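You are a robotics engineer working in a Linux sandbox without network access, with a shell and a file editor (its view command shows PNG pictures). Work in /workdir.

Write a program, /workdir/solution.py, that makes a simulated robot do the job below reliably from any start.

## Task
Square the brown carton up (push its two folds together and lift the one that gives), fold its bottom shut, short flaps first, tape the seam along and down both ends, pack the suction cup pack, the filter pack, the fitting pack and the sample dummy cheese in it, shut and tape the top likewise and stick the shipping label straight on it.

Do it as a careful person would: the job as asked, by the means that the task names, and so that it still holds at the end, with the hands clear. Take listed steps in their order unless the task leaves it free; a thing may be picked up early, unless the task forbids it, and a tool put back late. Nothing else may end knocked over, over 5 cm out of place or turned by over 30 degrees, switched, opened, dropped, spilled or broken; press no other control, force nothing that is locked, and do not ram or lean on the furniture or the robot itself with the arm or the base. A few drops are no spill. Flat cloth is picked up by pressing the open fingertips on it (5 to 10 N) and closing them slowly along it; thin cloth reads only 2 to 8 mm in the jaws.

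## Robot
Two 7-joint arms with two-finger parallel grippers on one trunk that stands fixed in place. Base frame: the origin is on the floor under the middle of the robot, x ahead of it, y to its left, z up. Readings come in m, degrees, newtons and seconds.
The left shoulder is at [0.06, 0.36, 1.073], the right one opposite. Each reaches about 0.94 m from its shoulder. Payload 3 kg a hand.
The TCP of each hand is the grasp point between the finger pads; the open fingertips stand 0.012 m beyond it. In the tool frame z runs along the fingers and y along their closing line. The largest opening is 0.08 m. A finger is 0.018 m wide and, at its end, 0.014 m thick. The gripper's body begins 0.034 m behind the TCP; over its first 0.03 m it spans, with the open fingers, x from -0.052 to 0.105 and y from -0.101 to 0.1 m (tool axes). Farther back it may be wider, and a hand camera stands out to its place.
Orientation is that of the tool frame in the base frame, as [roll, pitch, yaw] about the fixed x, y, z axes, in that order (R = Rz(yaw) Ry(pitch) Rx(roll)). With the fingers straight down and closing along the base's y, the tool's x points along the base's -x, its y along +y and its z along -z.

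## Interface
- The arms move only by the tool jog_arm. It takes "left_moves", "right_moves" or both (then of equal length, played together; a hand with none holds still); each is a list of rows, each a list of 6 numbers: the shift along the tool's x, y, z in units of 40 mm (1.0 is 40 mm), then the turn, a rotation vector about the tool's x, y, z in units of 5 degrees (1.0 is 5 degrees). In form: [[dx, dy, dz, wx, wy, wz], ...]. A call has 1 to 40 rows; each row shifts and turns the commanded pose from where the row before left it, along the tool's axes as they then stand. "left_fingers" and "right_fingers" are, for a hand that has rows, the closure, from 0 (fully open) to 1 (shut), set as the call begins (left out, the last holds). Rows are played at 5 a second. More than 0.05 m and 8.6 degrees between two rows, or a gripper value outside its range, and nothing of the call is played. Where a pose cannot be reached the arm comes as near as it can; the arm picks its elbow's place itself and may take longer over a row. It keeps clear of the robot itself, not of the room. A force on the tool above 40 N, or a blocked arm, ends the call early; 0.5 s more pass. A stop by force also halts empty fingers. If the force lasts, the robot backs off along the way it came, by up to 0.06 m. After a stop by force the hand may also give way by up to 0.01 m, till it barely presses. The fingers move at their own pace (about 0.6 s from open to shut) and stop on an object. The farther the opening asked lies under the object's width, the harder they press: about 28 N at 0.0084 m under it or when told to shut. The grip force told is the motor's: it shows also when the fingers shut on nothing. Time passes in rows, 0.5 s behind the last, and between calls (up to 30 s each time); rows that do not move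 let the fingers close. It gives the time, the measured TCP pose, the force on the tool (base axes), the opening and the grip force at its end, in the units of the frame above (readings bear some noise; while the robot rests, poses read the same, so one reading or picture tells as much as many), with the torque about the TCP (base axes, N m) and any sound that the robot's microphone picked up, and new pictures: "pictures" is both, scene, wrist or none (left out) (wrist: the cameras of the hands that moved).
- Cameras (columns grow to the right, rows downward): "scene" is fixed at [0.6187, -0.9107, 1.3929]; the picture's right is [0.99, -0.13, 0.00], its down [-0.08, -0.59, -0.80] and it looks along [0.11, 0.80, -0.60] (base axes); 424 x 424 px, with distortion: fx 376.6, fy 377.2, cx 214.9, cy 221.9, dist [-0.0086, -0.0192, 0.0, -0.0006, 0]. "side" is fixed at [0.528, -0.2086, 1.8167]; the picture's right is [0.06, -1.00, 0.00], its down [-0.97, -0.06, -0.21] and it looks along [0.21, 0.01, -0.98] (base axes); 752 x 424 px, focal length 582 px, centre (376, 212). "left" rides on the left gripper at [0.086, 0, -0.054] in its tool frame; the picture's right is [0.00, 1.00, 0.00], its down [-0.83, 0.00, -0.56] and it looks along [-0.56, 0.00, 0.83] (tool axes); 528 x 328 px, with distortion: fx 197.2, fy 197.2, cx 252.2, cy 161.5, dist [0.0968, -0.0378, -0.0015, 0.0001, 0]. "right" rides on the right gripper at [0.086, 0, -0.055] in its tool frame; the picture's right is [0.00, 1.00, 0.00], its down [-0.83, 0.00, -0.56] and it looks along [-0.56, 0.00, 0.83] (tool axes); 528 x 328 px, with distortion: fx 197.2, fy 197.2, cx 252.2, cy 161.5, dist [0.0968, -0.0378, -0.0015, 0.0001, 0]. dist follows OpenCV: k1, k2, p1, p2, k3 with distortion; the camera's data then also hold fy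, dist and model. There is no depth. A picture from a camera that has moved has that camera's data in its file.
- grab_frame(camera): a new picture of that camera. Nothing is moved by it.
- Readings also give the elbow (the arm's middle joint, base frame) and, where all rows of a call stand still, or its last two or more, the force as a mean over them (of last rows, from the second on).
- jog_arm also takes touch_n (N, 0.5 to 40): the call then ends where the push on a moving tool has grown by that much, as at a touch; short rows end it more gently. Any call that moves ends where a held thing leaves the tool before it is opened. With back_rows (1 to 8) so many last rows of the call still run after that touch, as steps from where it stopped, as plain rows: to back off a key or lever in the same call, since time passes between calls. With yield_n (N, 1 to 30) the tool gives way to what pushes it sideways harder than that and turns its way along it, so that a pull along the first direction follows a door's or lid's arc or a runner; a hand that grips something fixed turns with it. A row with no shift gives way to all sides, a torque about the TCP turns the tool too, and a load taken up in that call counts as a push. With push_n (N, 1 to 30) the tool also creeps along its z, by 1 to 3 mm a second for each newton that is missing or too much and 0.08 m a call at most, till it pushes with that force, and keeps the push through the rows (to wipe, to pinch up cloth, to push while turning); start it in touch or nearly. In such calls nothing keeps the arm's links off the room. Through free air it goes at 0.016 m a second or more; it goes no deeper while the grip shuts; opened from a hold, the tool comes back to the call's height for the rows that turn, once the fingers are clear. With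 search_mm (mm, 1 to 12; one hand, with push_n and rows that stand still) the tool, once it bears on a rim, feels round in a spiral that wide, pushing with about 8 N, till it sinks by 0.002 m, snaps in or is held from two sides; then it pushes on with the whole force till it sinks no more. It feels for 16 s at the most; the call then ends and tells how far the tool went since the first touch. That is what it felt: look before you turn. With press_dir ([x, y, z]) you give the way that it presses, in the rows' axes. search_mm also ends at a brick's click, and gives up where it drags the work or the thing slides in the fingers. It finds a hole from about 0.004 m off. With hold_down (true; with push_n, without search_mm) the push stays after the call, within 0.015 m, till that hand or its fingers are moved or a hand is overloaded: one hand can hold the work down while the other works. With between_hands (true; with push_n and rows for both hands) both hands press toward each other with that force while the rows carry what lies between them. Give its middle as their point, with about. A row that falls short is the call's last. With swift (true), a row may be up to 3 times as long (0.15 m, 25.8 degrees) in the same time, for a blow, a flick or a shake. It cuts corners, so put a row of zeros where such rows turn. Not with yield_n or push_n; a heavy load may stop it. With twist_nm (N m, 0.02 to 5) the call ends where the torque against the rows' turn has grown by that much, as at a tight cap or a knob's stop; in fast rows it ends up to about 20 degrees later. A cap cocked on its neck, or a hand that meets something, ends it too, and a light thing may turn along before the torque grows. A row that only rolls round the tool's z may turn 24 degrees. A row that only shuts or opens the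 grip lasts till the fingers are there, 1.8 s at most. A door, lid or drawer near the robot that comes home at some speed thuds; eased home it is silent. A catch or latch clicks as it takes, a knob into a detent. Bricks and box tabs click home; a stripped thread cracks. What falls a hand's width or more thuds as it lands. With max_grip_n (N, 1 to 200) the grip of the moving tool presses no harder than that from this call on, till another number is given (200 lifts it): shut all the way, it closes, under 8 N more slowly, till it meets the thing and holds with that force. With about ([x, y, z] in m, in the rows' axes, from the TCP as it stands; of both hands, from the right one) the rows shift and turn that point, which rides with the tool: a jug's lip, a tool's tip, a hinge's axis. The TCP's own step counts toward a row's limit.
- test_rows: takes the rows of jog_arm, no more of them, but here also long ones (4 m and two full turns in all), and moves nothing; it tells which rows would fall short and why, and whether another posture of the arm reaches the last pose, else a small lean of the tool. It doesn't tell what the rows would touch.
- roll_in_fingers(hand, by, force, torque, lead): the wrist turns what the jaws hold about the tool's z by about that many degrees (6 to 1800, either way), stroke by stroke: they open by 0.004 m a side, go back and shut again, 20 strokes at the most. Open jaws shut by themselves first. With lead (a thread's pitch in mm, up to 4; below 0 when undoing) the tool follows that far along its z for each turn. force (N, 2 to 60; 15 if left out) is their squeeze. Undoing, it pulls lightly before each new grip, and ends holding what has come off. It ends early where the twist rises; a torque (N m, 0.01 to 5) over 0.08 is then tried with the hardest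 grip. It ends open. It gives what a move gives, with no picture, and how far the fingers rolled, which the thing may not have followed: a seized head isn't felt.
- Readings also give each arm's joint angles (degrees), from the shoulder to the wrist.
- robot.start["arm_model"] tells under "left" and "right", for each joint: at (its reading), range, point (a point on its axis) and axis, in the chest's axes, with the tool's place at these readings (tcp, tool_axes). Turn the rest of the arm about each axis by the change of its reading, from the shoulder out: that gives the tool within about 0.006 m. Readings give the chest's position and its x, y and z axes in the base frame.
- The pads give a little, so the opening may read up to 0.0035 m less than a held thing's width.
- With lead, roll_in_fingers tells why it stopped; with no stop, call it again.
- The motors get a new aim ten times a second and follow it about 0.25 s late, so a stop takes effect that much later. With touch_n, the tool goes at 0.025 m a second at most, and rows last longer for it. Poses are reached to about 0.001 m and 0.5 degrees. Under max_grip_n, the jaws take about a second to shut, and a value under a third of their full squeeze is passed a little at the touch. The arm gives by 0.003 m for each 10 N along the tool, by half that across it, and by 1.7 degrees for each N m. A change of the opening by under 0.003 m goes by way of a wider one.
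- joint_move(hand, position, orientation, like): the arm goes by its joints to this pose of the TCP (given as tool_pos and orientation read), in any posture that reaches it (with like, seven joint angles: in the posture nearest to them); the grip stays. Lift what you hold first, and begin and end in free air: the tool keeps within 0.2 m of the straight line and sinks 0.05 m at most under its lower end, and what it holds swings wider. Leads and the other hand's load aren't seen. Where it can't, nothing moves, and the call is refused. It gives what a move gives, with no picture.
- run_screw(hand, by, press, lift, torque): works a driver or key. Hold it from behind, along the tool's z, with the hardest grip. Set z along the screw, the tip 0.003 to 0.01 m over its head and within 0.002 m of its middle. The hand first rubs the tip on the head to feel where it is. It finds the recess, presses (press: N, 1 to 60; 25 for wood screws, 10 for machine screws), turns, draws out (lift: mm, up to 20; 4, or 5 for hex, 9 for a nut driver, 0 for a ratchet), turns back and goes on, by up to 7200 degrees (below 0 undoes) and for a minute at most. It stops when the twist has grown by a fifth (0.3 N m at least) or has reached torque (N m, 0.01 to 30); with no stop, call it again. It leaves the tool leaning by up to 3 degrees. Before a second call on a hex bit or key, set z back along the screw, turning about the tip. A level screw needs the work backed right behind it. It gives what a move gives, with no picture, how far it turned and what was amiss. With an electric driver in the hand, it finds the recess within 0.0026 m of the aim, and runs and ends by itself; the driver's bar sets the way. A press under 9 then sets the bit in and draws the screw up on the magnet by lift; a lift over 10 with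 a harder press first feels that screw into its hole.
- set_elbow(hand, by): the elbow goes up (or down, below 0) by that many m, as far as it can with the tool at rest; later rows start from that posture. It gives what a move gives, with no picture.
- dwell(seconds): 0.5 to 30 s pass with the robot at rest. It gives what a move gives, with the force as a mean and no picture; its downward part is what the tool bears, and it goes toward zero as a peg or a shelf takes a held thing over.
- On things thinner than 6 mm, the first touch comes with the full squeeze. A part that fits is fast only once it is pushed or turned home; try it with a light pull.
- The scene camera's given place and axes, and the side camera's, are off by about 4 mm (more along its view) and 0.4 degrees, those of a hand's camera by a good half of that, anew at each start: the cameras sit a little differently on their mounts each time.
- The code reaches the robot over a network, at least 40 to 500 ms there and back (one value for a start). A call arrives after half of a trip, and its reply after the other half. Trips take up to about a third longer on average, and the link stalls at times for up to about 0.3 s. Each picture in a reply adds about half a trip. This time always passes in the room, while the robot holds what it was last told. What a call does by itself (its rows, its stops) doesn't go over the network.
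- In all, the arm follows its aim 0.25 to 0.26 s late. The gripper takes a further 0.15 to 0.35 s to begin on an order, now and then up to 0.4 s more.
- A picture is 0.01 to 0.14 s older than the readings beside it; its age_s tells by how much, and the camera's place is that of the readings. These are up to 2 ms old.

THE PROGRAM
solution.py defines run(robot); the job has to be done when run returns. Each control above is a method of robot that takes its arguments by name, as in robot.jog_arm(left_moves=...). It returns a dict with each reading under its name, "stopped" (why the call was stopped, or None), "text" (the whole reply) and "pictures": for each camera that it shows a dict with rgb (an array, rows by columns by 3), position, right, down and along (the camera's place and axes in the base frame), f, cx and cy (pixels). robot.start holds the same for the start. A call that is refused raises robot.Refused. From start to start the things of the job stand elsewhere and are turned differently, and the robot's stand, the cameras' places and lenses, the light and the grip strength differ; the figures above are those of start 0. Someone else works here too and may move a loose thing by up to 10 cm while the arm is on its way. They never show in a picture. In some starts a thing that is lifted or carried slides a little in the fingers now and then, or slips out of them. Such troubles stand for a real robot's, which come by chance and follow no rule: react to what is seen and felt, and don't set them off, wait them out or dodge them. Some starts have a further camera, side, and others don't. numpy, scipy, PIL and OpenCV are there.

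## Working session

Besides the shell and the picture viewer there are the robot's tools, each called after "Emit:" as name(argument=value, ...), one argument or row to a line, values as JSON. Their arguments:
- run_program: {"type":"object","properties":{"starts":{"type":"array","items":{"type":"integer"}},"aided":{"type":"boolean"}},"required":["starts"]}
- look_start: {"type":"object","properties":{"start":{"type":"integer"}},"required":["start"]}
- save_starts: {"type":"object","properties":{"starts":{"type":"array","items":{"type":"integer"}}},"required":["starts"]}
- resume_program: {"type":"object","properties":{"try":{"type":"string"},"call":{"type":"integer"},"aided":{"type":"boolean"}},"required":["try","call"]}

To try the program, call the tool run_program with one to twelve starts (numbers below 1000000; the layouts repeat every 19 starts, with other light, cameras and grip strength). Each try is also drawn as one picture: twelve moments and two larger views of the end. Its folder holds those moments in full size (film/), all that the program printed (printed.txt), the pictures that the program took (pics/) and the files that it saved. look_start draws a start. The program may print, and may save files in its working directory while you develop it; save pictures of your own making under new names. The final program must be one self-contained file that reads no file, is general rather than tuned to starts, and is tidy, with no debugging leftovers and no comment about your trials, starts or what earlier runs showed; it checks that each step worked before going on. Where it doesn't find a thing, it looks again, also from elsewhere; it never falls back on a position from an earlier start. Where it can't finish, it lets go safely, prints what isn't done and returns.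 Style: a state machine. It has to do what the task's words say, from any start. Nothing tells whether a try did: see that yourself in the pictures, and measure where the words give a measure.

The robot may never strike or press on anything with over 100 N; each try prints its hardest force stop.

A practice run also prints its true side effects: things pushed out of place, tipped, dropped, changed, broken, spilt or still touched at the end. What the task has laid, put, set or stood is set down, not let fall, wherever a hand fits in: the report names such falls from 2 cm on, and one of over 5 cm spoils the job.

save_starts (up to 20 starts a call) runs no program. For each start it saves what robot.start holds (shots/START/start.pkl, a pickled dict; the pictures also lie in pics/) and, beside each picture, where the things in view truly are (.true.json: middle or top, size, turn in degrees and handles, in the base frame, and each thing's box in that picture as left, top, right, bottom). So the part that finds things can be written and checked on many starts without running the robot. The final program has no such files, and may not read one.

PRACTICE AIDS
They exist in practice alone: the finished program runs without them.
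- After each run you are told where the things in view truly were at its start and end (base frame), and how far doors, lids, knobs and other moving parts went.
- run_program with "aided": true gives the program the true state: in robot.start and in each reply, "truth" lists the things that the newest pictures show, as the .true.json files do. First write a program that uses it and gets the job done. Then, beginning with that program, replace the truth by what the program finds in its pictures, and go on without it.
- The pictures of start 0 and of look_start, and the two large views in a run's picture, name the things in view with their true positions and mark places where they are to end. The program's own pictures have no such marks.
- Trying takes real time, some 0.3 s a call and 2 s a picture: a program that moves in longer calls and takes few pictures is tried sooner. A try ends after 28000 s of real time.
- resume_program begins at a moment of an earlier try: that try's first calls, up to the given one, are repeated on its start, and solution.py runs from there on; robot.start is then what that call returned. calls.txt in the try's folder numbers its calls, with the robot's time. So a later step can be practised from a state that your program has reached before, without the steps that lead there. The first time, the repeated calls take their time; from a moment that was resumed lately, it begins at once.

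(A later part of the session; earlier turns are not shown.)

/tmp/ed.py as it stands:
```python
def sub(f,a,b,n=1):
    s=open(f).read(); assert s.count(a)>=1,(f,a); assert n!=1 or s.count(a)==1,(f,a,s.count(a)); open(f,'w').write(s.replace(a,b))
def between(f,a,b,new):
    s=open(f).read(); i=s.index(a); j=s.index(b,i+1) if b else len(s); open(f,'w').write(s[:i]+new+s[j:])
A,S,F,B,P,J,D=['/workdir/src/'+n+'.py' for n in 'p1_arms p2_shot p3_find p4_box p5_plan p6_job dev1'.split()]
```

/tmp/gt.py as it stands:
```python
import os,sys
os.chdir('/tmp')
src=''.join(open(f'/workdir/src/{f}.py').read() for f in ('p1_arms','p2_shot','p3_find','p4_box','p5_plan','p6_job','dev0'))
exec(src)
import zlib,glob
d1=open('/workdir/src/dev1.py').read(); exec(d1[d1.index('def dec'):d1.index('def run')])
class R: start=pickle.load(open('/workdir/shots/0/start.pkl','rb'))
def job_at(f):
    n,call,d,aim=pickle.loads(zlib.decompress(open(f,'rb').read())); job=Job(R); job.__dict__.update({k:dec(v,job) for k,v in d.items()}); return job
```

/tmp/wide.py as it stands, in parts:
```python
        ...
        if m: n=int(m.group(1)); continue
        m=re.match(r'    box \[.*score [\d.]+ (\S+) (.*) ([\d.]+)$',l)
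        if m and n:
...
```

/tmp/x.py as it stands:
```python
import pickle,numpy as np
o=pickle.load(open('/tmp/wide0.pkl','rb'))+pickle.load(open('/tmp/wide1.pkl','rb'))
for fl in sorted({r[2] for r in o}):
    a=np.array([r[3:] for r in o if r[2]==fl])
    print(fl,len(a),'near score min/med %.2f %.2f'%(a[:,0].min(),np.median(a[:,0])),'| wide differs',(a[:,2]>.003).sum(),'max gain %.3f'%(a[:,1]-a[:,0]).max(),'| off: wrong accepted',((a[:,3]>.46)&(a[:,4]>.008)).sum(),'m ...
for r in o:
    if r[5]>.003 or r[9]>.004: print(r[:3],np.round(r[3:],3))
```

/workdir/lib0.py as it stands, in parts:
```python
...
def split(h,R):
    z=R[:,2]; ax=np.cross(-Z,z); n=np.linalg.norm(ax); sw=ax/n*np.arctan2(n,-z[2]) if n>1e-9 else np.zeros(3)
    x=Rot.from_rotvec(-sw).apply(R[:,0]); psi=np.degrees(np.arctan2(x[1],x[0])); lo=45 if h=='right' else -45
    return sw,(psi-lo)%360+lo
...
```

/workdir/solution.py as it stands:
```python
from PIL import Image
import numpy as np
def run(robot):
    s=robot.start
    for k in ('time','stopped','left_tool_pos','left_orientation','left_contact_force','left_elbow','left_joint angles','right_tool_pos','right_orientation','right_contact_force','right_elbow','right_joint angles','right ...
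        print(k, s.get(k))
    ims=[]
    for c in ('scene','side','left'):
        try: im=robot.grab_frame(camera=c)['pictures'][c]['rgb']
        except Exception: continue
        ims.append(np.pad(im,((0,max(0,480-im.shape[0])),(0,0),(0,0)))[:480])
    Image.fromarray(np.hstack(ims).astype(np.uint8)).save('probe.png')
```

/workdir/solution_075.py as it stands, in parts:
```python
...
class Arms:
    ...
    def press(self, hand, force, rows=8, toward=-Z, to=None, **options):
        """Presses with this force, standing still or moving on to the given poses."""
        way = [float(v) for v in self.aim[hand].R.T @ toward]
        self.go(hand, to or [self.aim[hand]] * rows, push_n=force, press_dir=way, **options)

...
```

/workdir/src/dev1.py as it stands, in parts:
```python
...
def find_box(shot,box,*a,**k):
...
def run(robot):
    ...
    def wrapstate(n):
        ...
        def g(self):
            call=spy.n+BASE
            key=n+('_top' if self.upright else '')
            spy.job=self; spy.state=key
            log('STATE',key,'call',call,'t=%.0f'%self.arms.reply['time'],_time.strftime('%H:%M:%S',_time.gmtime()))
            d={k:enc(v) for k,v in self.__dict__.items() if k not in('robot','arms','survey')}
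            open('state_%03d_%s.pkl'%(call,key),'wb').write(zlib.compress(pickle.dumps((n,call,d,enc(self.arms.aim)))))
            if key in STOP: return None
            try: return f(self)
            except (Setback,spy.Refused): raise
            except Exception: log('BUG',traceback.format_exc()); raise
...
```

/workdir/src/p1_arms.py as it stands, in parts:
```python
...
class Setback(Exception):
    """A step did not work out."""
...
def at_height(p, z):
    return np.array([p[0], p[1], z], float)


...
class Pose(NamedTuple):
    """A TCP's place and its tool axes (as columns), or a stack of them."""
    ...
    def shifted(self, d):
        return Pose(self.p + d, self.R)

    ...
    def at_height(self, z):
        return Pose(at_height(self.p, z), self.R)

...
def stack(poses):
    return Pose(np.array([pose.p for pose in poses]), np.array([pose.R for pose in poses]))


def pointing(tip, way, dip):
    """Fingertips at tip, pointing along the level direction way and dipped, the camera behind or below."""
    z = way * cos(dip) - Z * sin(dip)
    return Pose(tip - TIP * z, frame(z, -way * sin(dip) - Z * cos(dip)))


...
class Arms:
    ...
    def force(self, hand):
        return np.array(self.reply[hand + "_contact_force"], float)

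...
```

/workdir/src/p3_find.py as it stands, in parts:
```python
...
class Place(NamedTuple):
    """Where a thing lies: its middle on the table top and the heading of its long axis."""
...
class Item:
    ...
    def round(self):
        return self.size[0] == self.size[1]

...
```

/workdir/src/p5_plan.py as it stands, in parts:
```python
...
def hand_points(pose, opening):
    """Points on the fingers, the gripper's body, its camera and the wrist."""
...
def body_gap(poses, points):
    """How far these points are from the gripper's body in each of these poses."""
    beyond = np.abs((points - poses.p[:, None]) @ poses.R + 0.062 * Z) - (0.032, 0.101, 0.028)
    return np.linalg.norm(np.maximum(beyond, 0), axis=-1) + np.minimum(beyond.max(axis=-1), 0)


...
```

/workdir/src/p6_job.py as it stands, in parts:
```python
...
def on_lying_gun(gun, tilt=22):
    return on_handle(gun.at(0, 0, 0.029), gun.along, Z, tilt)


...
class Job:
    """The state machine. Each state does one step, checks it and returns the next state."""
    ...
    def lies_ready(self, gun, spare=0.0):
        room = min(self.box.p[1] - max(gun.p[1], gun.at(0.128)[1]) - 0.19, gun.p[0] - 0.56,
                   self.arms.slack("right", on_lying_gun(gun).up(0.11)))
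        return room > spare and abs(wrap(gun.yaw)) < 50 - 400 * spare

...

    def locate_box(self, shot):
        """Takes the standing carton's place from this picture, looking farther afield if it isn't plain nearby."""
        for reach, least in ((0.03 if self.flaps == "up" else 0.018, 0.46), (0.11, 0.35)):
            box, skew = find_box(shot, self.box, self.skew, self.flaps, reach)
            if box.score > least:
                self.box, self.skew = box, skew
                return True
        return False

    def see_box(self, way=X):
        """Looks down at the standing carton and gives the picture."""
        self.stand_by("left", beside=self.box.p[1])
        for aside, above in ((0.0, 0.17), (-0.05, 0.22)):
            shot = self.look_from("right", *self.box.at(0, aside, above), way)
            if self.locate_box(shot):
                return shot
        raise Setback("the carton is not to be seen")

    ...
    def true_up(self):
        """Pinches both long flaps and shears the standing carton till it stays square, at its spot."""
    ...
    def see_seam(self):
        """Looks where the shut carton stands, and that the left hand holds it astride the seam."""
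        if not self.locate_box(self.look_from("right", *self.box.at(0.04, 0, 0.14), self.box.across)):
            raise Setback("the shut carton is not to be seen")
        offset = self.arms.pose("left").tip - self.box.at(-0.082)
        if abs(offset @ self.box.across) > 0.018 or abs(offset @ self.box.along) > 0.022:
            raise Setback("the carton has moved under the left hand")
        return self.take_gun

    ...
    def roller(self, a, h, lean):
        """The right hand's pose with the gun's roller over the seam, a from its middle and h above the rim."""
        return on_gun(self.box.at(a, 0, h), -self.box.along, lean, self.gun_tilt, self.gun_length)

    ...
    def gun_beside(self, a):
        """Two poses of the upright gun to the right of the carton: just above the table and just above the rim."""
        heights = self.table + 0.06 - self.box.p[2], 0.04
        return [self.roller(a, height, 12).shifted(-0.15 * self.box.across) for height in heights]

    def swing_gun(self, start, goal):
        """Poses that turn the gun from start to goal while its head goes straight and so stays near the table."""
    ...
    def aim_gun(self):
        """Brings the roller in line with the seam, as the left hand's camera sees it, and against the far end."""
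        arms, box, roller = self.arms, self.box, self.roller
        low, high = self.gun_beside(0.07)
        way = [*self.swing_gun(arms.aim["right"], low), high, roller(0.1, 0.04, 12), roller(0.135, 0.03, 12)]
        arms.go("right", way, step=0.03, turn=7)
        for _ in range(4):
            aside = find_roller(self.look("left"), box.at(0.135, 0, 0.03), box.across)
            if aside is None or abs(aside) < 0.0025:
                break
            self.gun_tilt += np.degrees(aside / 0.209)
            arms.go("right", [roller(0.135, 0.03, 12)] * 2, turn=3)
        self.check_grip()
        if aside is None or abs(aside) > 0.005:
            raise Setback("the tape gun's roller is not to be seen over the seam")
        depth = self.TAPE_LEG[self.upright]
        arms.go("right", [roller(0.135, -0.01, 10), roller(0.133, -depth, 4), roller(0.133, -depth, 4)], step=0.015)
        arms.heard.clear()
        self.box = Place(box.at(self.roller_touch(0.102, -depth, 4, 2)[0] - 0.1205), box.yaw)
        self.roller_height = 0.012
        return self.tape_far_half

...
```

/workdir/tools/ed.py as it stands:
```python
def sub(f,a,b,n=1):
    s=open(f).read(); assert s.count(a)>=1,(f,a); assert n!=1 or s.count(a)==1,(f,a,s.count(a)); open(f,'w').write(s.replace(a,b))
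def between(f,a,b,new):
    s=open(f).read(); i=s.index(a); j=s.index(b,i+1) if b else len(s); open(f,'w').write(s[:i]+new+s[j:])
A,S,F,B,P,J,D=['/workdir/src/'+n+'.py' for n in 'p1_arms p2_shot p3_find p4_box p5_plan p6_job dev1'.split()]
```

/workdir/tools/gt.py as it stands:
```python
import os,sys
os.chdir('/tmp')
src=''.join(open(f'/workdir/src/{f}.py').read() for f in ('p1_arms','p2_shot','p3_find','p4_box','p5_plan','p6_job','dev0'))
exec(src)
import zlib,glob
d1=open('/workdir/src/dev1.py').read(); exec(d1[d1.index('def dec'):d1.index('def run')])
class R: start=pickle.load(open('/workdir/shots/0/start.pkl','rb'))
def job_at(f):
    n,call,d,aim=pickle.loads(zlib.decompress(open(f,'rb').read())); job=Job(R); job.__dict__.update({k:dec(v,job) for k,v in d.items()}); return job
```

```bash
cd /workdir && python3 - <<'EOF'
s=open('/tmp/wide.py').read()
s=s.replace(r"r'    box \[.*score [\d.]+ (\S+) (.*) ([\d.]+)$'", r"r'    box \[.*skew (\S+) score [\d.]+ (.*) ([\d.]+)$'")
open('/tmp/wide.py','w').write(s)
EOF
(PART=0 python3 - < /tmp/wide.py &  PART=1 python3 - < /tmp/wide.py; wait); python3 - < /tmp/x.py
```

```text
ajar 5 near score min/med 0.52 0.56 | wide differs 1 max gain 0.014 | off: wrong accepted 0 max wrong score 0.42 wide wrong 1 min gain 0.14 t 0.4
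shut 35 near score min/med 0.50 0.56 | wide differs 0 max gain 0.003 | off: wrong accepted 1 max wrong score 0.48 wide wrong 0 min gain 0.10 t 0.5
spread 74 near score min/med 0.60 0.65 | wide differs 1 max gain 0.016 | off: wrong accepted 14 max wrong score 0.54 wide wrong 2 min gain 0.11 t 0.3
taped 72 near score min/med 0.43 0.49 | wide differs 0 max gain 0.002 | off: wrong accepted 0 max wrong score 0.45 wide wrong 2 min gain 0.00 t 0.3
up 16 near score min/med 0.55 0.59 | wide differs 0 max gain 0.001 | off: wrong accepted 3 max wrong score 0.55 wide wrong 0 min gain 0.04 t 1.4
('072_start151', 'check_tape', 'taped') [0.457 0.457 0.    0.424 0.054 0.425 0.054 0.428]
('072_start151', 'check_packed_top', 'spread') [0.604 0.62  0.019 0.334 0.078 0.621 0.019 0.296]
('072_start167', 'check_tape', 'taped') [0.446 0.448 0.001 0.408 0.054 0.409 0.054 0.28 ]
('072_start170', 'check_packed_top', 'spread') [0.614 0.614 0.    0.364 0.082 0.597 0.018 0.271]
('073_start180', 'fetch_gun', 'ajar') [0.517 0.531 0.007 0.191 0.08  0.532 0.007 0.429]
```

```bash
cd /workdir && cat build.py; cat > /tmp/x.py <<'EOF'
exec(open('/tmp/ed.py').read())
between(J,"    def locate_box(self, shot):","    def see_box(",'''    def locate_box(self, shot):
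        """Takes the standing carton's place from this picture: nearby, unless it shows more plainly farther off."""
        near, far = (find_box(shot, self.box, self.skew, self.flaps, reach)
                     for reach in (0.03 if self.flaps == "up" else 0.018, 0.11))
        box, skew = far if far[0].score > near[0].score + 0.025 else near
        seen = box.score > 0.35
        if seen:
            self.box, self.skew = box, skew
        return seen

''')
sub(J,'''        """Looks where the shut carton stands, and that the left hand holds it astride the seam."""
''','''        """Looks where the shut carton stands, and that the left hand holds it astride the seam."""
        if self.arms.force("left")[2] < 10:
            raise Setback("the left hand has lost its hold on the flaps")
''')
sub(J,'''        low, high = self.gun_beside(0.07)
        way = [*self.swing_gun(arms.aim["right"], low), high, roller(0.1, 0.04, 12), roller(0.135, 0.03, 12)]
''','''        clear, (low, high) = on_lying_gun(self.gun_home).up(0.11), self.gun_beside(0.07)
        way = [clear, *self.swing_gun(clear, low), high, roller(0.1, 0.04, 12), roller(0.135, 0.03, 12)]
''')
sub(D,"""_time.strftime('%H:%M:%S',_time.gmtime()))
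""","""_time.strftime('%H:%M:%S',_time.gmtime()),'LF %.1f'%self.arms.force('left')[2])
""")
EOF
python3 - < /tmp/x.py; ls runs/076_start193/state_*see_seam* runs/076_start196/state_*return_gun*
```

```text
import sys,re,base64,glob,argparse
ap=argparse.ArgumentParser(); ap.add_argument('--stop',default=''); ap.add_argument('--resume'); ap.add_argument('--first',default=''); ap.add_argument('--truthbox',action='store_true'); ap.add_argument('--final',action='store_true'); ap.add_argument('--extra')
a=ap.parse_args()
s=''.join(open(f).read() for f in sorted(glob.glob('/workdir/src/p[0-9]_*.py')))
if not a.final:
    job=open('/workdir/src/p6_job.py').read()
    states=sorted(set(re.findall(r'(?:return|else|=) self\.(\w+)(?= if|\n)',job))&set(re.findall(r'def (\w+)\(self\):',job))|{'survey'})
    res=base64.b64encode(open(glob.glob(a.resume)[0],'rb').read()).decode() if a.resume else None
    s+=open('/workdir/src/dev0.py').read()+f"STATES={states!r}\nSTOP={a.stop.split(',')!r}\nFIRST={a.first!r}\nAIDED_BOX={a.truthbox}\nRESUME={res!r}\n"+open('/workdir/src/dev1.py').read()
    if a.extra: s+=open(a.extra).read()
    if a.resume: print('resume',glob.glob(a.resume)[0])
open('/workdir/solution.py','w').write(s); compile(s,'solution.py','exec'); print(len(s.splitlines()),'lines')
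runs/076_start193/state_117_see_seam.pkl
runs/076_start193/state_303_see_seam_top.pkl
runs/076_start196/state_165_return_gun.pkl
runs/076_start196/state_352_return_gun_top.pkl
```

```bash
cd /workdir && cat > /tmp/extra.py <<'EOF'

_run0=Job.run
def _run1(self):
    self.gun_home=self.gun_home or self.site.gun; self.arms.true_up(*HANDS); _run0(self)
Job.run=_run1
EOF
python3 build.py --resume 'runs/076_start193/state_117_see_seam.pkl' --stop turn_over --extra /tmp/extra.py
```

```text
resume runs/076_start193/state_117_see_seam.pkl
2509 lines
```

Emit:
resume_program(
  try="075_start193",
  call=187,
)

```text
start 193: the program ran to its end; ended at 585 s after 69 calls; force stops 0; side effects: none; picture: runs/079_start193/film.png
truly, at the start (base frame, m): brown carton middle [0.727, -0.324, 0.742], turned -89.0 degrees; suction cup pack middle [0.686, 0.18, 0.758], turned -13.0 degrees; brown carton inside top [0.685, -0.324, 0.818], turned -89.0 degrees; filter pack middle [0.685, -0.067, 0.76], turned 39.0 degrees; fitting pack middle [0.615, 0.025, 0.754], turned 11.0 degrees; sample dummy cheese middle [0.865, -0.163, 0.758], turned 12.0 degrees; shipping label middle [0.866, 0.069, 0.815], turned -90.0 degrees; brown carton left bottom flap middle [0.644, -0.295, 0.748], turned to 0.0 degrees (shut 90.0, open 0.0); brown carton front bottom flap middle [0.64, -0.325, 0.742], turned to 0.0 degrees (shut 90.0, open 0.0); brown carton back bottom flap middle [0.642, -0.475, 0.751], turned to 0.0 degrees (shut 90.0, open 0.0); brown carton right bottom flap middle [0.646, -0.505, 0.744], turned to -0.0 degrees (shut 90.0, open 0.0); brown carton left wall middle [0.726, -0.294, 0.748], turned to 2.0 degrees (shut 90.0, open 0.0); brown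 carton back wall middle [0.728, -0.474, 0.751], turned to 178.0 degrees (shut 90.0, open 0.0)
truly, at the end (base frame, m): brown carton middle [0.687, -0.278, 0.864], turned 3.0 degrees; suction cup pack middle [0.686, 0.18, 0.758], turned -13.0 degrees; brown carton inside top [0.684, -0.201, 0.906], turned 3.0 degrees; filter pack middle [0.708, 0.084, 0.76], turned 32.0 degrees; fitting pack middle [0.612, 0.012, 0.754], turned -56.0 degrees; sample dummy cheese middle [0.6, 0.121, 0.758], turned 50.0 degrees; shipping label middle [0.866, 0.069, 0.815], turned -90.0 degrees; brown carton right bottom flap middle [0.755, -0.197, 0.908], turned to 89.9 degrees (shut 90.0, open 0.0); brown carton back bottom flap middle [0.688, -0.163, 0.912], turned to 90.2 degrees (shut 90.0, open 0.0); brown carton front bottom flap middle [0.686, -0.24, 0.912], turned to 90.2 degrees (shut 90.0, open 0.0); brown carton right wall middle [0.794, -0.196, 0.864], turned to 87.6 degrees (shut 90.0, open 0.0); brown carton back wall middle [0.686, -0.124, 0.864], turned to 92.4 degrees (shut 90.0, open 0.0); brown carton left bottom flap middle [0.618, -0.206, 0.908], turned to 89.9 degrees (shut 90.0, open 0.0); brown carton right top flap middle [0.794, -0.197, 0.782], turned to -0.0 degrees (shut 90.0, open 0.0); brown carton left wall middle [0.58, -0.206, 0.864], turned to 87.6 degrees (shut 90.0, open 0.0); brown carton back top flap middle [0.687, -0.126, 0.778], turned to 1.8 degrees (shut 90.0, open 0.0)
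truly, parts that move: brown carton left bottom flap turns from 90 (shut) to 0 (open) degrees: 0 at the start, -6.2 to 108.8 on the way, 89.9 at the end; brown carton front bottom flap turns from 90 (shut) to 0 (open) degrees: 0 at the start, -107.5 to 90.3 on the way, 90.2 at the end; brown carton back bottom flap turns from 90 (shut) to 0 (open) degrees: 0 at the start, -108.6 to 90.3 on the way, 90.2 at the end; brown carton right bottom flap turns from 90 (shut) to 0 (open) degrees: -0 at the start, -2.3 to 112.6 on the way, 89.9 at the end; brown carton left wall turns from 90 (shut) to 0 (open) degrees: 2 at the start, 2 to 132.8 on the way, 87.6 at the end; brown carton back wall turns from 90 (shut) to 0 (open) degrees: 178 at the start, 47.2 to 178 on the way, 92.4 at the end; brown carton right wall turns from 90 (shut) to 0 (open) degrees: 2 at the start, 2 to 132.8 on the way, 87.6 at the end; brown carton back top flap turns from 90 (shut) to 0 (open) degrees: 0 at the start, -0.2 to 4.6 on the way, 1.8 at the end
Not done: pack the suction cup pack; pack the filter pack; pack the fitting pack; pack the sample dummy cheese; shut and tape its top; stick the label on
```

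```bash
cd /workdir && grep -n "fallen\|STATE\|PRINT\|find gun\|tape cover\| box \[" runs/079_start193/log.txt | grep -v "look right" | cut -c1-200
```

```text
1:STATE see_seam call 117 t=442 15:07:12 LF 15.6
4:    box [ 0.686  -0.2044  0.9119] yaw 0.9 skew 0.0 score 0.55 shut 0.018
5:    box [ 0.6858 -0.204   0.9119] yaw 0.9 skew 0.0 score 0.55 shut 0.11
6:STATE take_gun call 119 t=445 15:07:15 LF 15.0
9:    find gun (array([ 0.5982, -0.4297,  0.7399]), np.float64(-13.4), 0.84) None
12:    find gun (array([ 0.5983, -0.4267,  0.7399]), np.float64(-13.8), 0.75) None
17:STATE aim_gun call 127 t=462 15:07:25 LF 15.4
31:STATE tape_far_half call 136 t=480 15:07:40 LF 15.9
47:STATE shift_hold call 149 t=502 15:07:54 LF 15.2
51:STATE tape_near_half call 152 t=510 15:07:59 LF 14.0
58:STATE cut_tape call 158 t=524 15:08:10 LF 15.2
74:STATE return_gun call 171 t=547 15:08:25 LF -0.1
81:    find gun (array([ 0.6765, -0.7191,  0.7399]), np.float64(22.1), 0.77) None
82:STATE check_tape call 177 t=567 15:08:35 LF -0.5
86:    box [ 0.6867 -0.201   0.9119] yaw 1.7 skew 0.0 score 0.47 taped 0.018
87:    box [ 0.6871 -0.2008  0.9119] yaw 1.7 skew 0.0 score 0.47 taped 0.11
88:    tape cover [0.7  0.69 0.71 0.71 0.73 0.67 0.62 0.57 0.54 0.52 0.52]
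91:    tape cover [0.82 0.76 0.75]
95:    tape cover [0.56 0.66 0.62]
97:STATE turn_over call 186 t=585 15:08:41 LF -0.9
98:PRINT Not done: pack the suction cup pack; pack the filter pack; pack the fitting pack; pack the sample dummy cheese; shut and tape its top; stick the label on
```

```bash
cd /workdir && cat > /tmp/x.py <<'EOF'
exec(open('/tmp/gt.py').read())
P=builtins.print
def clearance(job,gun,tilt=41):
    box=job.box; job.gun_tilt,job.gun_length=41.,.235
    left=stack([pointing(box.at(-0.082, 0, 0.006), box.along, 60)])
    clear,(low,high)=on_lying_gun(gun).up(.11),job.gun_beside(.07)
    way=[clear,*job.swing_gun(clear,low)]+[Pose(low.p+f*(high.p-low.p),low.R) for f in np.linspace(.1,1,8)]
    m=on_lying_gun(gun,tilt); ends=np.array([m.R.T@(gun.at(a,b,.029+c)-m.p) for a in(-.062,-.03) for b in(-.012,.012) for c in(-.015,.015)])
    g=[min(body_gap(left,w.p+ends@w.R.T).min(),9) for w in way]; h=[body_gap(left,hand_points(w,.023)).min() for w in way]
    return min(g),int(np.argmin(g)),min(h)
job=job_at('/workdir/runs/079_start193/state_127_aim_gun.pkl')
P('193 case',clearance(job,job.site.gun),clearance(job,job.site.gun,25))
seen={}
for f in sorted(glob.glob('/workdir/runs/07[23]_start*/state_*aim_gun*.pkl')):
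    L=int(f.split('start')[1].split('/')[0])%19; k=(L,'top' in f)
    if k in seen: continue
    job=job_at(f); g=job.gun_home; seen[k]=(np.round(g.p[:2]-job.box.p[:2],3),round(g.yaw),np.round(clearance(job,g),3))
for L in range(19): P(L,seen.get((L,False)),seen.get((L,True),[0,0,0])[2])
EOF
python3 - < /tmp/x.py
```

```text
193 case (np.float64(0.010037832191583926), 3, np.float64(-0.018687029229123683)) (np.float64(-0.0033677780807025853), 4, np.float64(-0.018687029229123683))
0 (array([-0.071, -0.346]), 1, array([0.055, 5.   , 0.027])) [0.084 4.    0.062]
1 (array([ 0.029, -0.445]), -13, array([0.118, 5.   , 0.077])) [0.149 5.    0.116]
2 (array([-0.039, -0.404]), 10, array([0.074, 5.   , 0.049])) [0.103 4.    0.076]
3 (array([-0.015, -0.512]), 23, array([0.093, 6.   , 0.063])) [0.128 5.    0.107]
4 (array([ 0.007, -0.406]), 10, array([0.081, 5.   , 0.052])) [0.113 4.    0.084]
5 (array([ 0.055, -0.492]), -3, array([0.126, 6.   , 0.077])) [0.157 5.    0.117]
6 (array([ 0.02 , -0.511]), 2, array([0.119, 6.   , 0.077])) [0.152 5.    0.117]
7 (array([-0.031, -0.396]), 0, array([0.079, 5.   , 0.05 ])) [0.11  4.    0.082]
8 (array([-0.016, -0.444]), 12, array([0.088, 5.   , 0.061])) [0.118 5.    0.091]
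9 (array([-0.029, -0.335]), 17, array([0.048, 5.   , 0.022])) 0
10 (array([ 0.004, -0.525]), 17, array([0.105, 6.   , 0.074])) [0.14  5.    0.113]
11 (array([-0.022, -0.394]), -11, array([0.09 , 5.   , 0.058])) [0.122 4.    0.093]
12 (array([-0.035, -0.389]), -16, array([0.09 , 5.   , 0.057])) [0.12  4.    0.092]
13 (array([ 0.043, -0.345]), -4, array([0.086, 4.   , 0.055])) [0.112 4.    0.08 ]
14 (array([ 0.064, -0.437]), -9, array([0.12 , 5.   , 0.077])) [0.152 5.    0.116]
15 (array([ 0.007, -0.365]), -1, array([0.08 , 5.   , 0.047])) [0.104 4.    0.076]
16 (array([-0.031, -0.525]), 23, array([0.094, 6.   , 0.064])) [0.129 6.    0.109]
17 (array([ 0.04 , -0.364]), 30, array([0.058, 5.   , 0.034])) [0.084 4.    0.056]
18 (array([-0.046, -0.458]), 10, array([0.089, 5.   , 0.06 ])) [0.116 5.    0.093]
```

```bash
cd /workdir && python3 - <<'EOF'
s=open('/tmp/x.py').read()
s=s[:s.index("P('193 case'")]+'''
for dy in (.34,.38,.42):
  for dx in (-.14,-.1,-.05,0,.08):
    P(dy,dx,[tuple(np.round(clearance(job,Place(np.array([job.box.p[0]+dx,job.box.p[1]-dy-.026*sin(yaw),job.table]),yaw))[::2],3).tolist()) for yaw in (-50,-25,0,25,50)])
'''
open('/tmp/y.py','w').write(s)
EOF
python3 - < /tmp/y.py
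```

```text
0.34 -0.14 [(0.065, 0.039), (0.056, 0.023), (0.044, 0.024), (0.037, 0.019), (0.032, 0.015)]
0.34 -0.1 [(0.071, 0.04), (0.061, 0.03), (0.051, 0.025), (0.035, 0.014), (0.035, 0.01)]
0.34 -0.05 [(0.083, 0.05), (0.073, 0.046), (0.058, 0.025), (0.041, 0.016), (0.037, 0.015)]
0.34 0 [(0.099, 0.067), (0.084, 0.053), (0.068, 0.038), (0.051, 0.029), (0.037, 0.011)]
0.34 0.08 [(0.129, 0.077), (0.11, 0.077), (0.09, 0.061), (0.067, 0.035), (0.047, 0.019)]
0.38 -0.14 [(0.081, 0.05), (0.07, 0.042), (0.057, 0.03), (0.051, 0.029), (0.042, 0.032)]
0.38 -0.1 [(0.089, 0.058), (0.077, 0.045), (0.064, 0.039), (0.05, 0.023), (0.044, 0.03)]
0.38 -0.05 [(0.099, 0.067), (0.088, 0.055), (0.071, 0.042), (0.054, 0.024), (0.048, 0.029)]
0.38 0 [(0.113, 0.077), (0.101, 0.069), (0.081, 0.049), (0.063, 0.037), (0.052, 0.024)]
0.38 0.08 [(0.14, 0.077), (0.123, 0.077), (0.101, 0.068), (0.078, 0.048), (0.059, 0.028)]
0.42 -0.14 [(0.094, 0.062), (0.084, 0.057), (0.071, 0.041), (0.061, 0.039), (0.049, 0.043)]
0.42 -0.1 [(0.102, 0.069), (0.09, 0.059), (0.076, 0.048), (0.065, 0.036), (0.054, 0.041)]
0.42 -0.05 [(0.114, 0.077), (0.099, 0.067), (0.085, 0.057), (0.068, 0.036), (0.056, 0.036)]
0.42 0 [(0.127, 0.077), (0.111, 0.077), (0.093, 0.062), (0.075, 0.046), (0.061, 0.035)]
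0.42 0.08 [(0.146, 0.077), (0.132, 0.077), (0.111, 0.077), (0.09, 0.062), (0.072, 0.041)]
```

```bash
cd /workdir && cat > /tmp/z.py <<'EOF'
exec(open('/tmp/ed.py').read())
sub(J,'''        clear, (low, high) = on_lying_gun(self.gun_home).up(0.11), self.gun_beside(0.07)
''','''        low, high = self.gun_beside(0.07)
        # The handle swings out toward the left hand, so the turn begins well away from it.
        clear = arms.aim["right"].shifted(min(box.p[1] - 0.38 - arms.aim["right"].p[1], 0) * Y)
''')
EOF
python3 - < /tmp/z.py; python3 - <<'EOF'
s=open('/tmp/x.py').read()
s=s[:s.index("P('193 case'")]+'''
def take(job,gun,rim):
    box=Place(at_height(job.box.p,job.table+rim),0.)
    left=stack([pointing(box.at(-0.082, 0, 0.006), box.along, 60)])
    way=[on_lying_gun(gun).up(h) for h in np.linspace(0,.11,6)]+[pointing(np.array([*gun.at(.05)[:2],job.table+.24]),X,105)]
    return min(body_gap(left,hand_points(w,.056)).min() for w in way)
for dy in (.19,.21,.225,.24):
  for dx in (-.14,-.09,-.05,0,.08):
    P(dy,dx,[[round(take(job,Place(np.array([job.box.p[0]+dx,job.box.p[1]-dy,job.table]),yaw),rim)*1000) for rim in(.172,.098)] for yaw in (-50,-25,0,25,50)])
'''
open('/tmp/y.py','w').write(s)
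EOF
python3 - < /tmp/y.py
```

```text
0.19 -0.14 [[9, -5], [-6, -18], [-12, -12], [10, -7], [4, 14]]
0.19 -0.09 [[9, -1], [14, 0], [-5, -12], [-12, -12], [7, -9]]
0.19 -0.05 [[19, -1], [21, 21], [15, -5], [5, 4], [7, -9]]
0.19 0 [[27, 30], [40, 26], [46, 40], [25, 14], [16, 18]]
0.19 0.08 [[100, 82], [90, 83], [100, 88], [85, 82], [80, 77]]
0.21 -0.14 [[22, 15], [2, 2], [8, 8], [13, -1], [11, 30]]
0.21 -0.09 [[29, 19], [18, 2], [8, 8], [8, -1], [23, 11]]
0.21 -0.05 [[34, 19], [41, 36], [17, 8], [9, 12], [27, 11]]
0.21 0 [[43, 38], [53, 46], [47, 41], [39, 31], [31, 30]]
0.21 0.08 [[106, 91], [102, 92], [111, 104], [90, 88], [95, 90]]
0.225 -0.14 [[34, 30], [17, 17], [23, 23], [13, 14], [20, 40]]
0.225 -0.09 [[44, 34], [25, 17], [23, 23], [23, 14], [30, 26]]
0.225 -0.05 [[47, 34], [46, 40], [28, 23], [24, 25], [42, 26]]
0.225 0 [[57, 47], [65, 61], [52, 47], [52, 44], [45, 38]]
0.225 0.08 [[112, 100], [113, 100], [120, 117], [97, 94], [103, 100]]
0.24 -0.14 [[48, 45], [32, 32], [38, 38], [21, 29], [20, 51]]
0.24 -0.09 [[59, 49], [37, 32], [38, 38], [38, 29], [30, 41]]
0.24 -0.05 [[61, 49], [53, 48], [41, 38], [38, 38], [53, 41]]
0.24 0 [[71, 59], [79, 76], [60, 55], [67, 58], [59, 50]]
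0.24 0.08 [[120, 110], [125, 110], [128, 126], [105, 103], [110, 110]]
```

```bash
cd /workdir && cat > /tmp/z.py <<'EOF'
exec(open('/tmp/ed.py').read())
sub(J,"max(gun.p[1], gun.at(0.128)[1]) - 0.19,","max(gun.p[1] + 0.215, gun.at(0.128)[1] + 0.19),")
EOF
python3 - < /tmp/z.py; grep -n "def lies_ready" -A4 src/p6_job.py; cat > /tmp/extra.py <<'EOF'

_run0=Job.run
def _run1(self):
    self.load=None; self.arms.true_up(*HANDS); _run0(self)
Job.run=_run1
EOF
python3 build.py --resume 'runs/076_start196/state_165_return_gun.pkl' --first fetch_gun --stop see_again_top --extra /tmp/extra.py
```

```text
274:    def lies_ready(self, gun, spare=0.0):
275-        room = min(self.box.p[1] - max(gun.p[1] + 0.215, gun.at(0.128)[1] + 0.19), gun.p[0] - 0.56,
276-                   self.arms.slack("right", on_lying_gun(gun).up(0.11)))
277-        return room > spare and abs(wrap(gun.yaw)) < 50 - 400 * spare
278-
resume runs/076_start196/state_165_return_gun.pkl
2511 lines
```

Emit:
resume_program(
  try="075_start196",
  call=162,
)

```text
start 196: the program ran to its end; ended at 583 s after 80 calls; force stops 0; side effects: none; picture: runs/080_start196/film.png
truly, at the start (base frame, m): brown carton middle [0.665, -0.257, 0.742], turned -95.0 degrees; suction cup pack middle [0.634, -0.067, 0.758], turned 103.0 degrees; brown carton inside top [0.623, -0.254, 0.818], turned -95.0 degrees; filter pack middle [0.664, 0.062, 0.76], turned -31.0 degrees; fitting pack middle [0.847, 0.071, 0.754], turned 32.0 degrees; sample dummy cheese middle [0.689, 0.159, 0.758], turned 175.0 degrees; shipping label middle [0.824, -0.052, 0.815], turned -95.0 degrees; brown carton left bottom flap middle [0.585, -0.22, 0.748], turned to 0.0 degrees (shut 90.0, open 0.0);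 brown carton front bottom flap middle [0.579, -0.25, 0.742], turned to 0.0 degrees (shut 90.0, open 0.0); brown carton back bottom flap middle [0.566, -0.399, 0.751], turned to 0.0 degrees (shut 90.0, open 0.0); brown carton left wall middle [0.668, -0.227, 0.748], turned to 2.0 degrees (shut 90.0, open 0.0); label feeder middle [0.85, -0.054, 0.777], turned -95.0 degrees; brown carton back wall middle [0.653, -0.407, 0.751], turned to 178.0 degrees (shut 90.0, open 0.0); brown carton left top flap middle [0.75, -0.234, 0.748], turned to 0.0 degrees (shut 90.0, open 0.0); brown carton front top flap middle [0.751, -0.265, 0.742], turned to 0.0 degrees (shut 90.0, open 0.0)
truly, at the end (base frame, m): brown carton middle [0.688, -0.328, 0.79], turned -180.0 degrees; suction cup pack middle [0.589, -0.002, 0.758], turned 111.0 degrees; brown carton inside top [0.688, -0.252, 0.748], turned -180.0 degrees; filter pack middle [0.664, 0.062, 0.76], turned -31.0 degrees; fitting pack middle [0.845, 0.116, 0.754], turned 32.0 degrees; sample dummy cheese middle [0.689, 0.159, 0.758], turned 175.0 degrees; shipping label middle [0.824, -0.05, 0.815], turned -96.0 degrees; brown carton front top flap middle [0.688, -0.328, 0.876], turned to 0.2 degrees (shut 90.0, open 0.0); blue tape gun middle [0.798, -0.744, 0.769], turned 1.0 degrees; brown carton back top flap middle [0.683, -0.175, 0.876], turned to 0.8 degrees (shut 90.0, open 0.0); brown carton right top flap middle [0.579, -0.252, 0.872], turned to -0.0 degrees (shut 90.0, open 0.0); brown carton left top flap middle [0.793, -0.251, 0.872], turned to 0.0 degrees (shut 90.0, open 0.0); label feeder middle [0.849, -0.053, 0.777], turned -96.0 degrees
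truly, parts that move: brown carton left bottom flap turns from 90 (shut) to 0 (open) degrees: 0 at the start, -4.9 to 108.7 on the way, 89.8 at the end; brown carton front bottom flap turns from 90 (shut) to 0 (open) degrees: 0 at the start, -107.5 to 90.3 on the way, 90.2 at the end; brown carton back bottom flap turns from 90 (shut) to 0 (open) degrees: 0 at the start, -108.9 to 90.3 on the way, 90.1 at the end; brown carton left wall turns from 90 (shut) to 0 (open) degrees: 2 at the start, 2 to 135 on the way, 88.2 at the end; brown carton back wall turns from 90 (shut) to 0 (open) degrees: 178 at the start, 45 to 178 on the way, 91.8 at the end; brown carton left top flap turns from 90 (shut) to 0 (open) degrees: 0 at the start, 0 to 0 on the way, 0 at the end; brown carton front top flap turns from 90 (shut) to 0 (open) degrees: 0 at the start, -0.9 to 1.5 on the way, 0.2 at the end; brown carton back top flap turns from 90 (shut) to 0 (open) degrees: 0 at the start, 0 to 2.6 on the way, 0.8 at the end
Not done: pack the suction cup pack; pack the filter pack; pack the fitting pack; pack the sample dummy cheese; shut and tape its top; stick the label on
```

```bash
cd /workdir && grep -n "fallen\|STATE\|PRINT\|find gun\|tape cover\| box \[" runs/080_start196/log.txt | grep -v "look right" | cut -c1-200
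```

```text
1:STATE fetch_gun call 165 t=382 15:12:46 LF -0.3
5:    box [ 0.6803 -0.2398  0.9117] yaw 0.9 skew 1.3 score 0.47 taped 0.018
6:    box [ 0.6769 -0.1864  0.9117] yaw 1.8 skew 1.3 score 0.53 taped 0.11
17:    fallen gun ('roll', array([ 0.718, -0.319,  0.767]), 'handle', array([ 0.837, -0.264,  0.767]), -167, 1) None
24:STATE fetch_gun call 184 t=434 15:13:10 LF -0.9
27:    box [ 0.6775 -0.1864  0.9117] yaw 0.9 skew 1.3 score 0.50 taped 0.018
28:    box [ 0.6793 -0.185   0.9117] yaw -0.6 skew 1.3 score 0.50 taped 0.11
39:    fallen gun ('roll', array([ 0.633, -0.584,  0.767]), 'handle', array([ 0.74 , -0.51 ,  0.767]), -157, 1) None
50:STATE fetch_gun call 206 t=492 15:13:36 LF -0.2
53:    box [ 0.6777 -0.1864  0.9117] yaw 0.9 skew 1.3 score 0.48 taped 0.018
54:    box [ 0.6795 -0.1848  0.9117] yaw -0.7 skew 1.3 score 0.49 taped 0.11
65:    fallen gun ('roll', array([ 0.762, -0.54 ,  0.767]), 'handle', array([ 0.635, -0.51 ,  0.767]), -25, 1) None
66:STATE take_gun call 218 t=511 15:13:47 LF -0.6
69:    find gun (array([ 0.6317, -0.506 ,  0.7397]), np.float64(-25.2), 0.81) None
74:STATE return_gun call 224 t=525 15:13:52 LF 0.1
81:    find gun (array([ 0.7036, -0.7636,  0.7397]), np.float64(1.2), 0.8) None
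82:STATE check_tape call 230 t=541 15:14:00 LF 0.4
85:    box [ 0.6777 -0.1864  0.9117] yaw 0.7 skew 1.3 score 0.49 taped 0.018
86:    box [ 0.6783 -0.1858  0.9117] yaw 0.1 skew 1.3 score 0.49 taped 0.11
87:    tape cover [0.78 0.75 0.75 0.8  0.8  0.74 0.7  0.64 0.56 0.57 0.58]
90:    tape cover [0.83 0.78 0.81]
94:    tape cover [0.74 0.67 0.67]
96:STATE turn_over call 238 t=556 15:14:06 LF 0.1
104:STATE see_again_top call 245 t=583 15:14:18 LF -0.5
105:PRINT Not done: pack the suction cup pack; pack the filter pack; pack the fitting pack; pack the sample dummy cheese; shut and tape its top; stick the label on
```

```bash
cd /workdir && python3 - < /tmp/lint.py | wc -l; awk 'length>120' src/p*.py; python3 build.py && cp -r src src_bak_081
```

```text
8
2506 lines
```

Emit:
run_program(
  starts=[199,200,201,202,203,204,205,206,207,208,209,210],
)

```text
start 199: the program ran to its end; ended at 1031 s after 427 calls; force stops 0; side effects: none; picture: runs/081_start199/film.png
truly, at the start (base frame, m): brown carton middle [0.695, -0.123, 0.742], turned -72.0 degrees; suction cup pack middle [0.607, 0.221, 0.758], turned -87.0 degrees; brown carton inside top [0.654, -0.136, 0.818], turned -72.0 degrees; filter pack middle [0.799, 0.219, 0.76], turned -42.0 degrees; fitting pack middle [0.731, 0.108, 0.754], turned -4.0 degrees; sample dummy cheese middle [0.602, 0.067, 0.758], turned -93.0 degrees; shipping label middle [0.907, 0.152, 0.815], turned -114.0 degrees; brown carton left bottom flap middle [0.607, -0.12, 0.748], turned to 0.0 degrees (shut 90.0, open 0.0); brown carton front bottom flap middle [0.612, -0.15, 0.742], turned to 0.0 degrees (shut 90.0, open 0.0); brown carton back bottom flap middle [0.659, -0.292, 0.751], turned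 to 0.0 degrees (shut 90.0, open 0.0); brown carton left wall middle [0.685, -0.095, 0.748], turned to 2.0 degrees (shut 90.0, open 0.0); brown carton right bottom flap middle [0.672, -0.32, 0.744], turned to -0.0 degrees (shut 90.0, open 0.0); brown carton back wall middle [0.741, -0.266, 0.751], turned to 178.0 degrees (shut 90.0, open 0.0); brown carton left top flap middle [0.764, -0.069, 0.748], turned to 0.0 degrees (shut 90.0, open 0.0); brown carton front top flap middle [0.777, -0.096, 0.742], turned to 0.0 degrees (shut 90.0, open 0.0); brown carton back top flap middle [0.823, -0.239, 0.751], turned to 0.0 degrees (shut 90.0, open 0.0)
truly, at the end (base frame, m): brown carton middle [0.698, -0.266, 0.79], turned -179.0 degrees; brown carton inside top [0.698, -0.19, 0.748], turned -179.0 degrees; filter pack middle [0.655, -0.189, 0.767], turned 1.0 degrees; fitting pack middle [0.654, -0.189, 0.801], turned -180.0 degrees; sample dummy cheese middle [0.733, -0.189, 0.801], turned -153.0 degrees; shipping label middle [0.689, -0.217, 0.84], turned -90.0 degrees; blue tape gun middle [0.754, -0.487, 0.769], turned 17.0 degrees; label feeder middle [0.93, 0.141, 0.777], turned -114.0 degrees; brown carton back top flap middle [0.691, -0.151, 0.838], turned to 90.0 degrees (shut 90.0, open 0.0); brown carton back wall middle [0.691, -0.113, 0.79], turned to 92.2 degrees (shut 90.0, open 0.0); small round dummy cheese middle [0.718, -0.882, 0.771], turned -69.0 degrees; small round dummy cheese middle [0.801, -0.882, 0.771], turned 153.0 degrees; brown carton front top flap middle [0.698, -0.228, 0.838], turned to 90.1 degrees (shut 90.0, open 0.0)
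truly, parts that move: brown carton left bottom flap turns from 90 (shut) to 0 (open) degrees: 0 at the start, -4.4 to 107.2 on the way, 89.7 at the end; brown carton front bottom flap turns from 90 (shut) to 0 (open) degrees: 0 at the start, -112.3 to 90.3 on the way, 90 at the end; brown carton back bottom flap turns from 90 (shut) to 0 (open) degrees: 0 at the start, -106.6 to 90.3 on the way, 90 at the end; brown carton left wall turns from 90 (shut) to 0 (open) degrees: 2 at the start, 2 to 134.6 on the way, 87.7 at the end; brown carton right bottom flap turns from 90 (shut) to 0 (open) degrees: -0 at the start, -1.4 to 109.8 on the way, 89.7 at the end; brown carton back wall turns from 90 (shut) to 0 (open) degrees: 178 at the start, 45.4 to 178 on the way, 92.2 at the end; brown carton left top flap turns from 90 (shut) to 0 (open) degrees: 0 at the start, 0 to 97.7 on the way, 89.8 at the end; brown carton front top flap turns from 90 (shut) to 0 (open) degrees: 0 at the start, -108.4 to 90.3 on the way, 90.1 at the end
pack: a hand met something on its way in
The job is done.

start 200: the program ran to its end; ended at 1277 s after 451 calls; force stops 0; side effects: none; picture: runs/081_start200/film.png
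truly, at the start (base frame, m): brown carton middle [0.691, -0.274, 0.742], turned -76.0 degrees; suction cup pack middle [0.808, 0.021, 0.758], turned -81.0 degrees; brown carton inside top [0.65, -0.284, 0.818], turned -76.0 degrees; filter pack middle [0.668, -0.082, 0.76], turned 155.0 degrees; fitting pack middle [0.733, 0.198, 0.754], turned -6.0 degrees; sample dummy cheese middle [0.707, -0.002, 0.758], turned 12.0 degrees; shipping label middle [0.92, -0.097, 0.815], turned -50.0 degrees; brown carton back bottom flap middle [0.643, -0.44, 0.751], turned to 0.0 degrees (shut 90.0, open 0.0); brown carton front bottom flap middle [0.607, -0.294, 0.742], turned to 0.0 degrees (shut 90.0, open 0.0); brown carton left bottom flap middle [0.604, -0.264, 0.748], turned to 0.0 degrees (shut 90.0, open 0.0); brown carton right bottom flap middle [0.654, -0.468, 0.744], turned to -0.0 degrees (shut 90.0, open 0.0); brown carton back wall middle [0.727, -0.42, 0.751], turned to 178.0 degrees (shut 90.0, open 0.0); brown carton left wall middle [0.684, -0.245, 0.748], turned to 2.0 degrees (shut 90.0, open 0.0); brown carton right wall middle [0.734, -0.449, 0.744], turned to 2.0 degrees (shut 90.0, open 0.0); brown carton back top flap middle [0.81, -0.399, 0.751], turned to 0.0 degrees (shut 90.0, open 0.0); brown carton left top flap middle [0.764, -0.225, 0.748], turned to 0.0 degrees (shut 90.0, open 0.0)
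truly, at the end (base frame, m): brown carton middle [0.694, -0.039, 0.79], turned 179.0 degrees; suction cup pack middle [0.74, 0.04, 0.765], turned 179.0 degrees; brown carton inside top [0.695, 0.038, 0.748], turned 179.0 degrees; filter pack middle [0.654, 0.04, 0.767], turned 0.0 degrees; fitting pack middle [0.65, 0.04, 0.801], turned 180.0 degrees; sample dummy cheese middle [0.735, 0.039, 0.801], turned 60.0 degrees; shipping label middle [0.691, 0.01, 0.84], turned -91.0 degrees; blue tape gun middle [0.779, -0.701, 0.769], turned 17.0 degrees; brown carton back top flap middle [0.693, 0.077, 0.838], turned to 89.9 degrees (shut 90.0, open 0.0); brown carton back wall middle [0.693, 0.115, 0.79], turned to 91.2 degrees (shut 90.0, open 0.0)
truly, parts that move: brown carton back bottom flap turns from 90 (shut) to 0 (open) degrees: 0 at the start, -108.1 to 90.3 on the way, 90 at the end; brown carton front bottom flap turns from 90 (shut) to 0 (open) degrees: 0 at the start, -108.6 to 90.3 on the way, 90 at the end; brown carton left bottom flap turns from 90 (shut) to 0 (open) degrees: 0 at the start, -5.1 to 106.7 on the way, 89.7 at the end; brown carton right bottom flap turns from 90 (shut) to 0 (open) degrees: -0 at the start, -1.1 to 113.7 on the way, 89.7 at the end; brown carton back wall turns from 90 (shut) to 0 (open) degrees: 178 at the start, 45 to 178 on the way, 91.2 at the end; brown carton left wall turns from 90 (shut) to 0 (open) degrees: 2 at the start, 2 to 135 on the way, 88.8 at the end; brown carton right wall turns from 90 (shut) to 0 (open) degrees: 2 at the start, 2 to 135 on the way, 88.8 at the end; brown carton back top flap turns from 90 (shut) to 0 (open) degrees: 0 at the start, -107.4 to 90.3 on the way, 89.9 at the end
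aim_gun: the tape gun's roller is not to be seen over the seam
aim_gun: stopped in row 9 (right hand): the held thing left the tool; the commanded pose is now the measured one
pack: stopped in row 4 (left hand): the held thing left the tool; the commanded pose is now the measured one
The job is done.

start 201: the program ran to its end; ended at 1311 s after 522 calls; force stops 0; side effects: none; picture: runs/081_start201/film.png
truly, at the start (base frame, m): brown carton middle [0.686, -0.232, 0.742], turned -72.0 degrees; suction cup pack middle [0.781, 0.138, 0.758], turned 78.0 degrees; brown carton inside top [0.646, -0.245, 0.818], turned -72.0 degrees; filter pack middle [0.713, -0.043, 0.76], turned 80.0 degrees; fitting pack middle [0.865, -0.016, 0.754], turned 12.0 degrees; sample dummy cheese middle [0.652, 0.159, 0.758], turned -41.0 degrees; shipping label middle [0.89, 0.094, 0.815], turned -93.0 degrees; brown carton front bottom flap middle [0.604, -0.26, 0.742], turned to 0.0 degrees (shut 90.0, open 0.0); brown carton left bottom flap middle [0.599, -0.23, 0.748], turned to 0.0 degrees (shut 90.0, open 0.0); brown carton back bottom flap middle [0.652, -0.402, 0.751], turned to 0.0 degrees (shut 90.0, open 0.0); brown carton left wall middle [0.677, -0.204, 0.748], turned to 2.0 degrees (shut 90.0, open 0.0); brown carton back wall middle [0.734, -0.374, 0.751], turned to 178.0 degrees (shut 90.0, open 0.0); brown carton left top flap middle [0.755, -0.177, 0.748], turned to 0.0 degrees (shut 90.0, open 0.0); brown carton front top flap middle [0.768, -0.205, 0.742], turned to 0.0 degrees (shut 90.0, open 0.0); brown carton back top flap middle [0.816, -0.347, 0.751], turned to 0.0 degrees (shut 90.0, open 0.0); label feeder middle [0.916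, 0.093, 0.777], turned -93.0 degrees
truly, at the end (base frame, m): brown carton middle [0.693, -0.283, 0.79], turned 179.0 degrees; suction cup pack middle [0.741, -0.204, 0.765], turned -1.0 degrees; brown carton inside top [0.694, -0.206, 0.748], turned 179.0 degrees; filter pack middle [0.651, -0.202, 0.767], turned -1.0 degrees; fitting pack middle [0.649, -0.203, 0.801], turned 179.0 degrees; sample dummy cheese middle [0.73, -0.203, 0.801], turned -67.0 degrees; shipping label middle [0.683, -0.234, 0.84], turned -90.0 degrees; blue tape gun middle [0.778, -0.61, 0.769], turned -11.0 degrees; label feeder middle [0.916, 0.093, 0.777], turned -93.0 degrees; brown carton back top flap middle [0.688, -0.167, 0.838], turned to 90.0 degrees (shut 90.0, open 0.0); brown carton back wall middle [0.689, -0.129, 0.79], turned to 92.5 degrees (shut 90.0, open 0.0); brown carton front top flap middle [0.694, -0.244, 0.838], turned to 90.1 degrees (shut 90.0, open 0.0)
truly, parts that move: brown carton front bottom flap turns from 90 (shut) to 0 (open) degrees: 0 at the start, -108.9 to 90.3 on the way, 90 at the end; brown carton left bottom flap turns from 90 (shut) to 0 (open) degrees: 0 at the start, -5.3 to 108.1 on the way, 89.7 at the end; brown carton back bottom flap turns from 90 (shut) to 0 (open) degrees: 0 at the start, -107.9 to 90.3 on the way, 90 at the end; brown carton left wall turns from 90 (shut) to 0 (open) degrees: 2 at the start, 2 to 132.8 on the way, 87.5 at the end; brown carton back wall turns from 90 (shut) to 0 (open) degrees: 178 at the start, 47.2 to 178 on the way, 92.5 at the end; brown carton left top flap turns from 90 (shut) to 0 (open) degrees: 0 at the start, 0 to 97.8 on the way, 89.7 at the end; brown carton front top flap turns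 from 90 (shut) to 0 (open) degrees: 0 at the start, -107.6 to 90.3 on the way, 90.1 at the end; brown carton back top flap turns from 90 (shut) to 0 (open) degrees: 0 at the start, -107.8 to 90.3 on the way, 90 at the end
pack: stopped in row 5 (right hand): the held thing left the tool; the commanded pose is now the measured one
take_gun: stopped in row 10 (right hand): the held thing left the tool; the commanded pose is now the measured one
aim_gun: stopped in row 16 (right hand): the held thing left the tool; the commanded pose is now the measured one
take_gun: stopped in row 10 (right hand): the held thing left the tool; the commanded pose is now the measured one
The job is done.

start 202: the program ran to its end; ended at 923 s after 394 calls; force stops 0; side effects: none; picture: runs/081_start202/film.png
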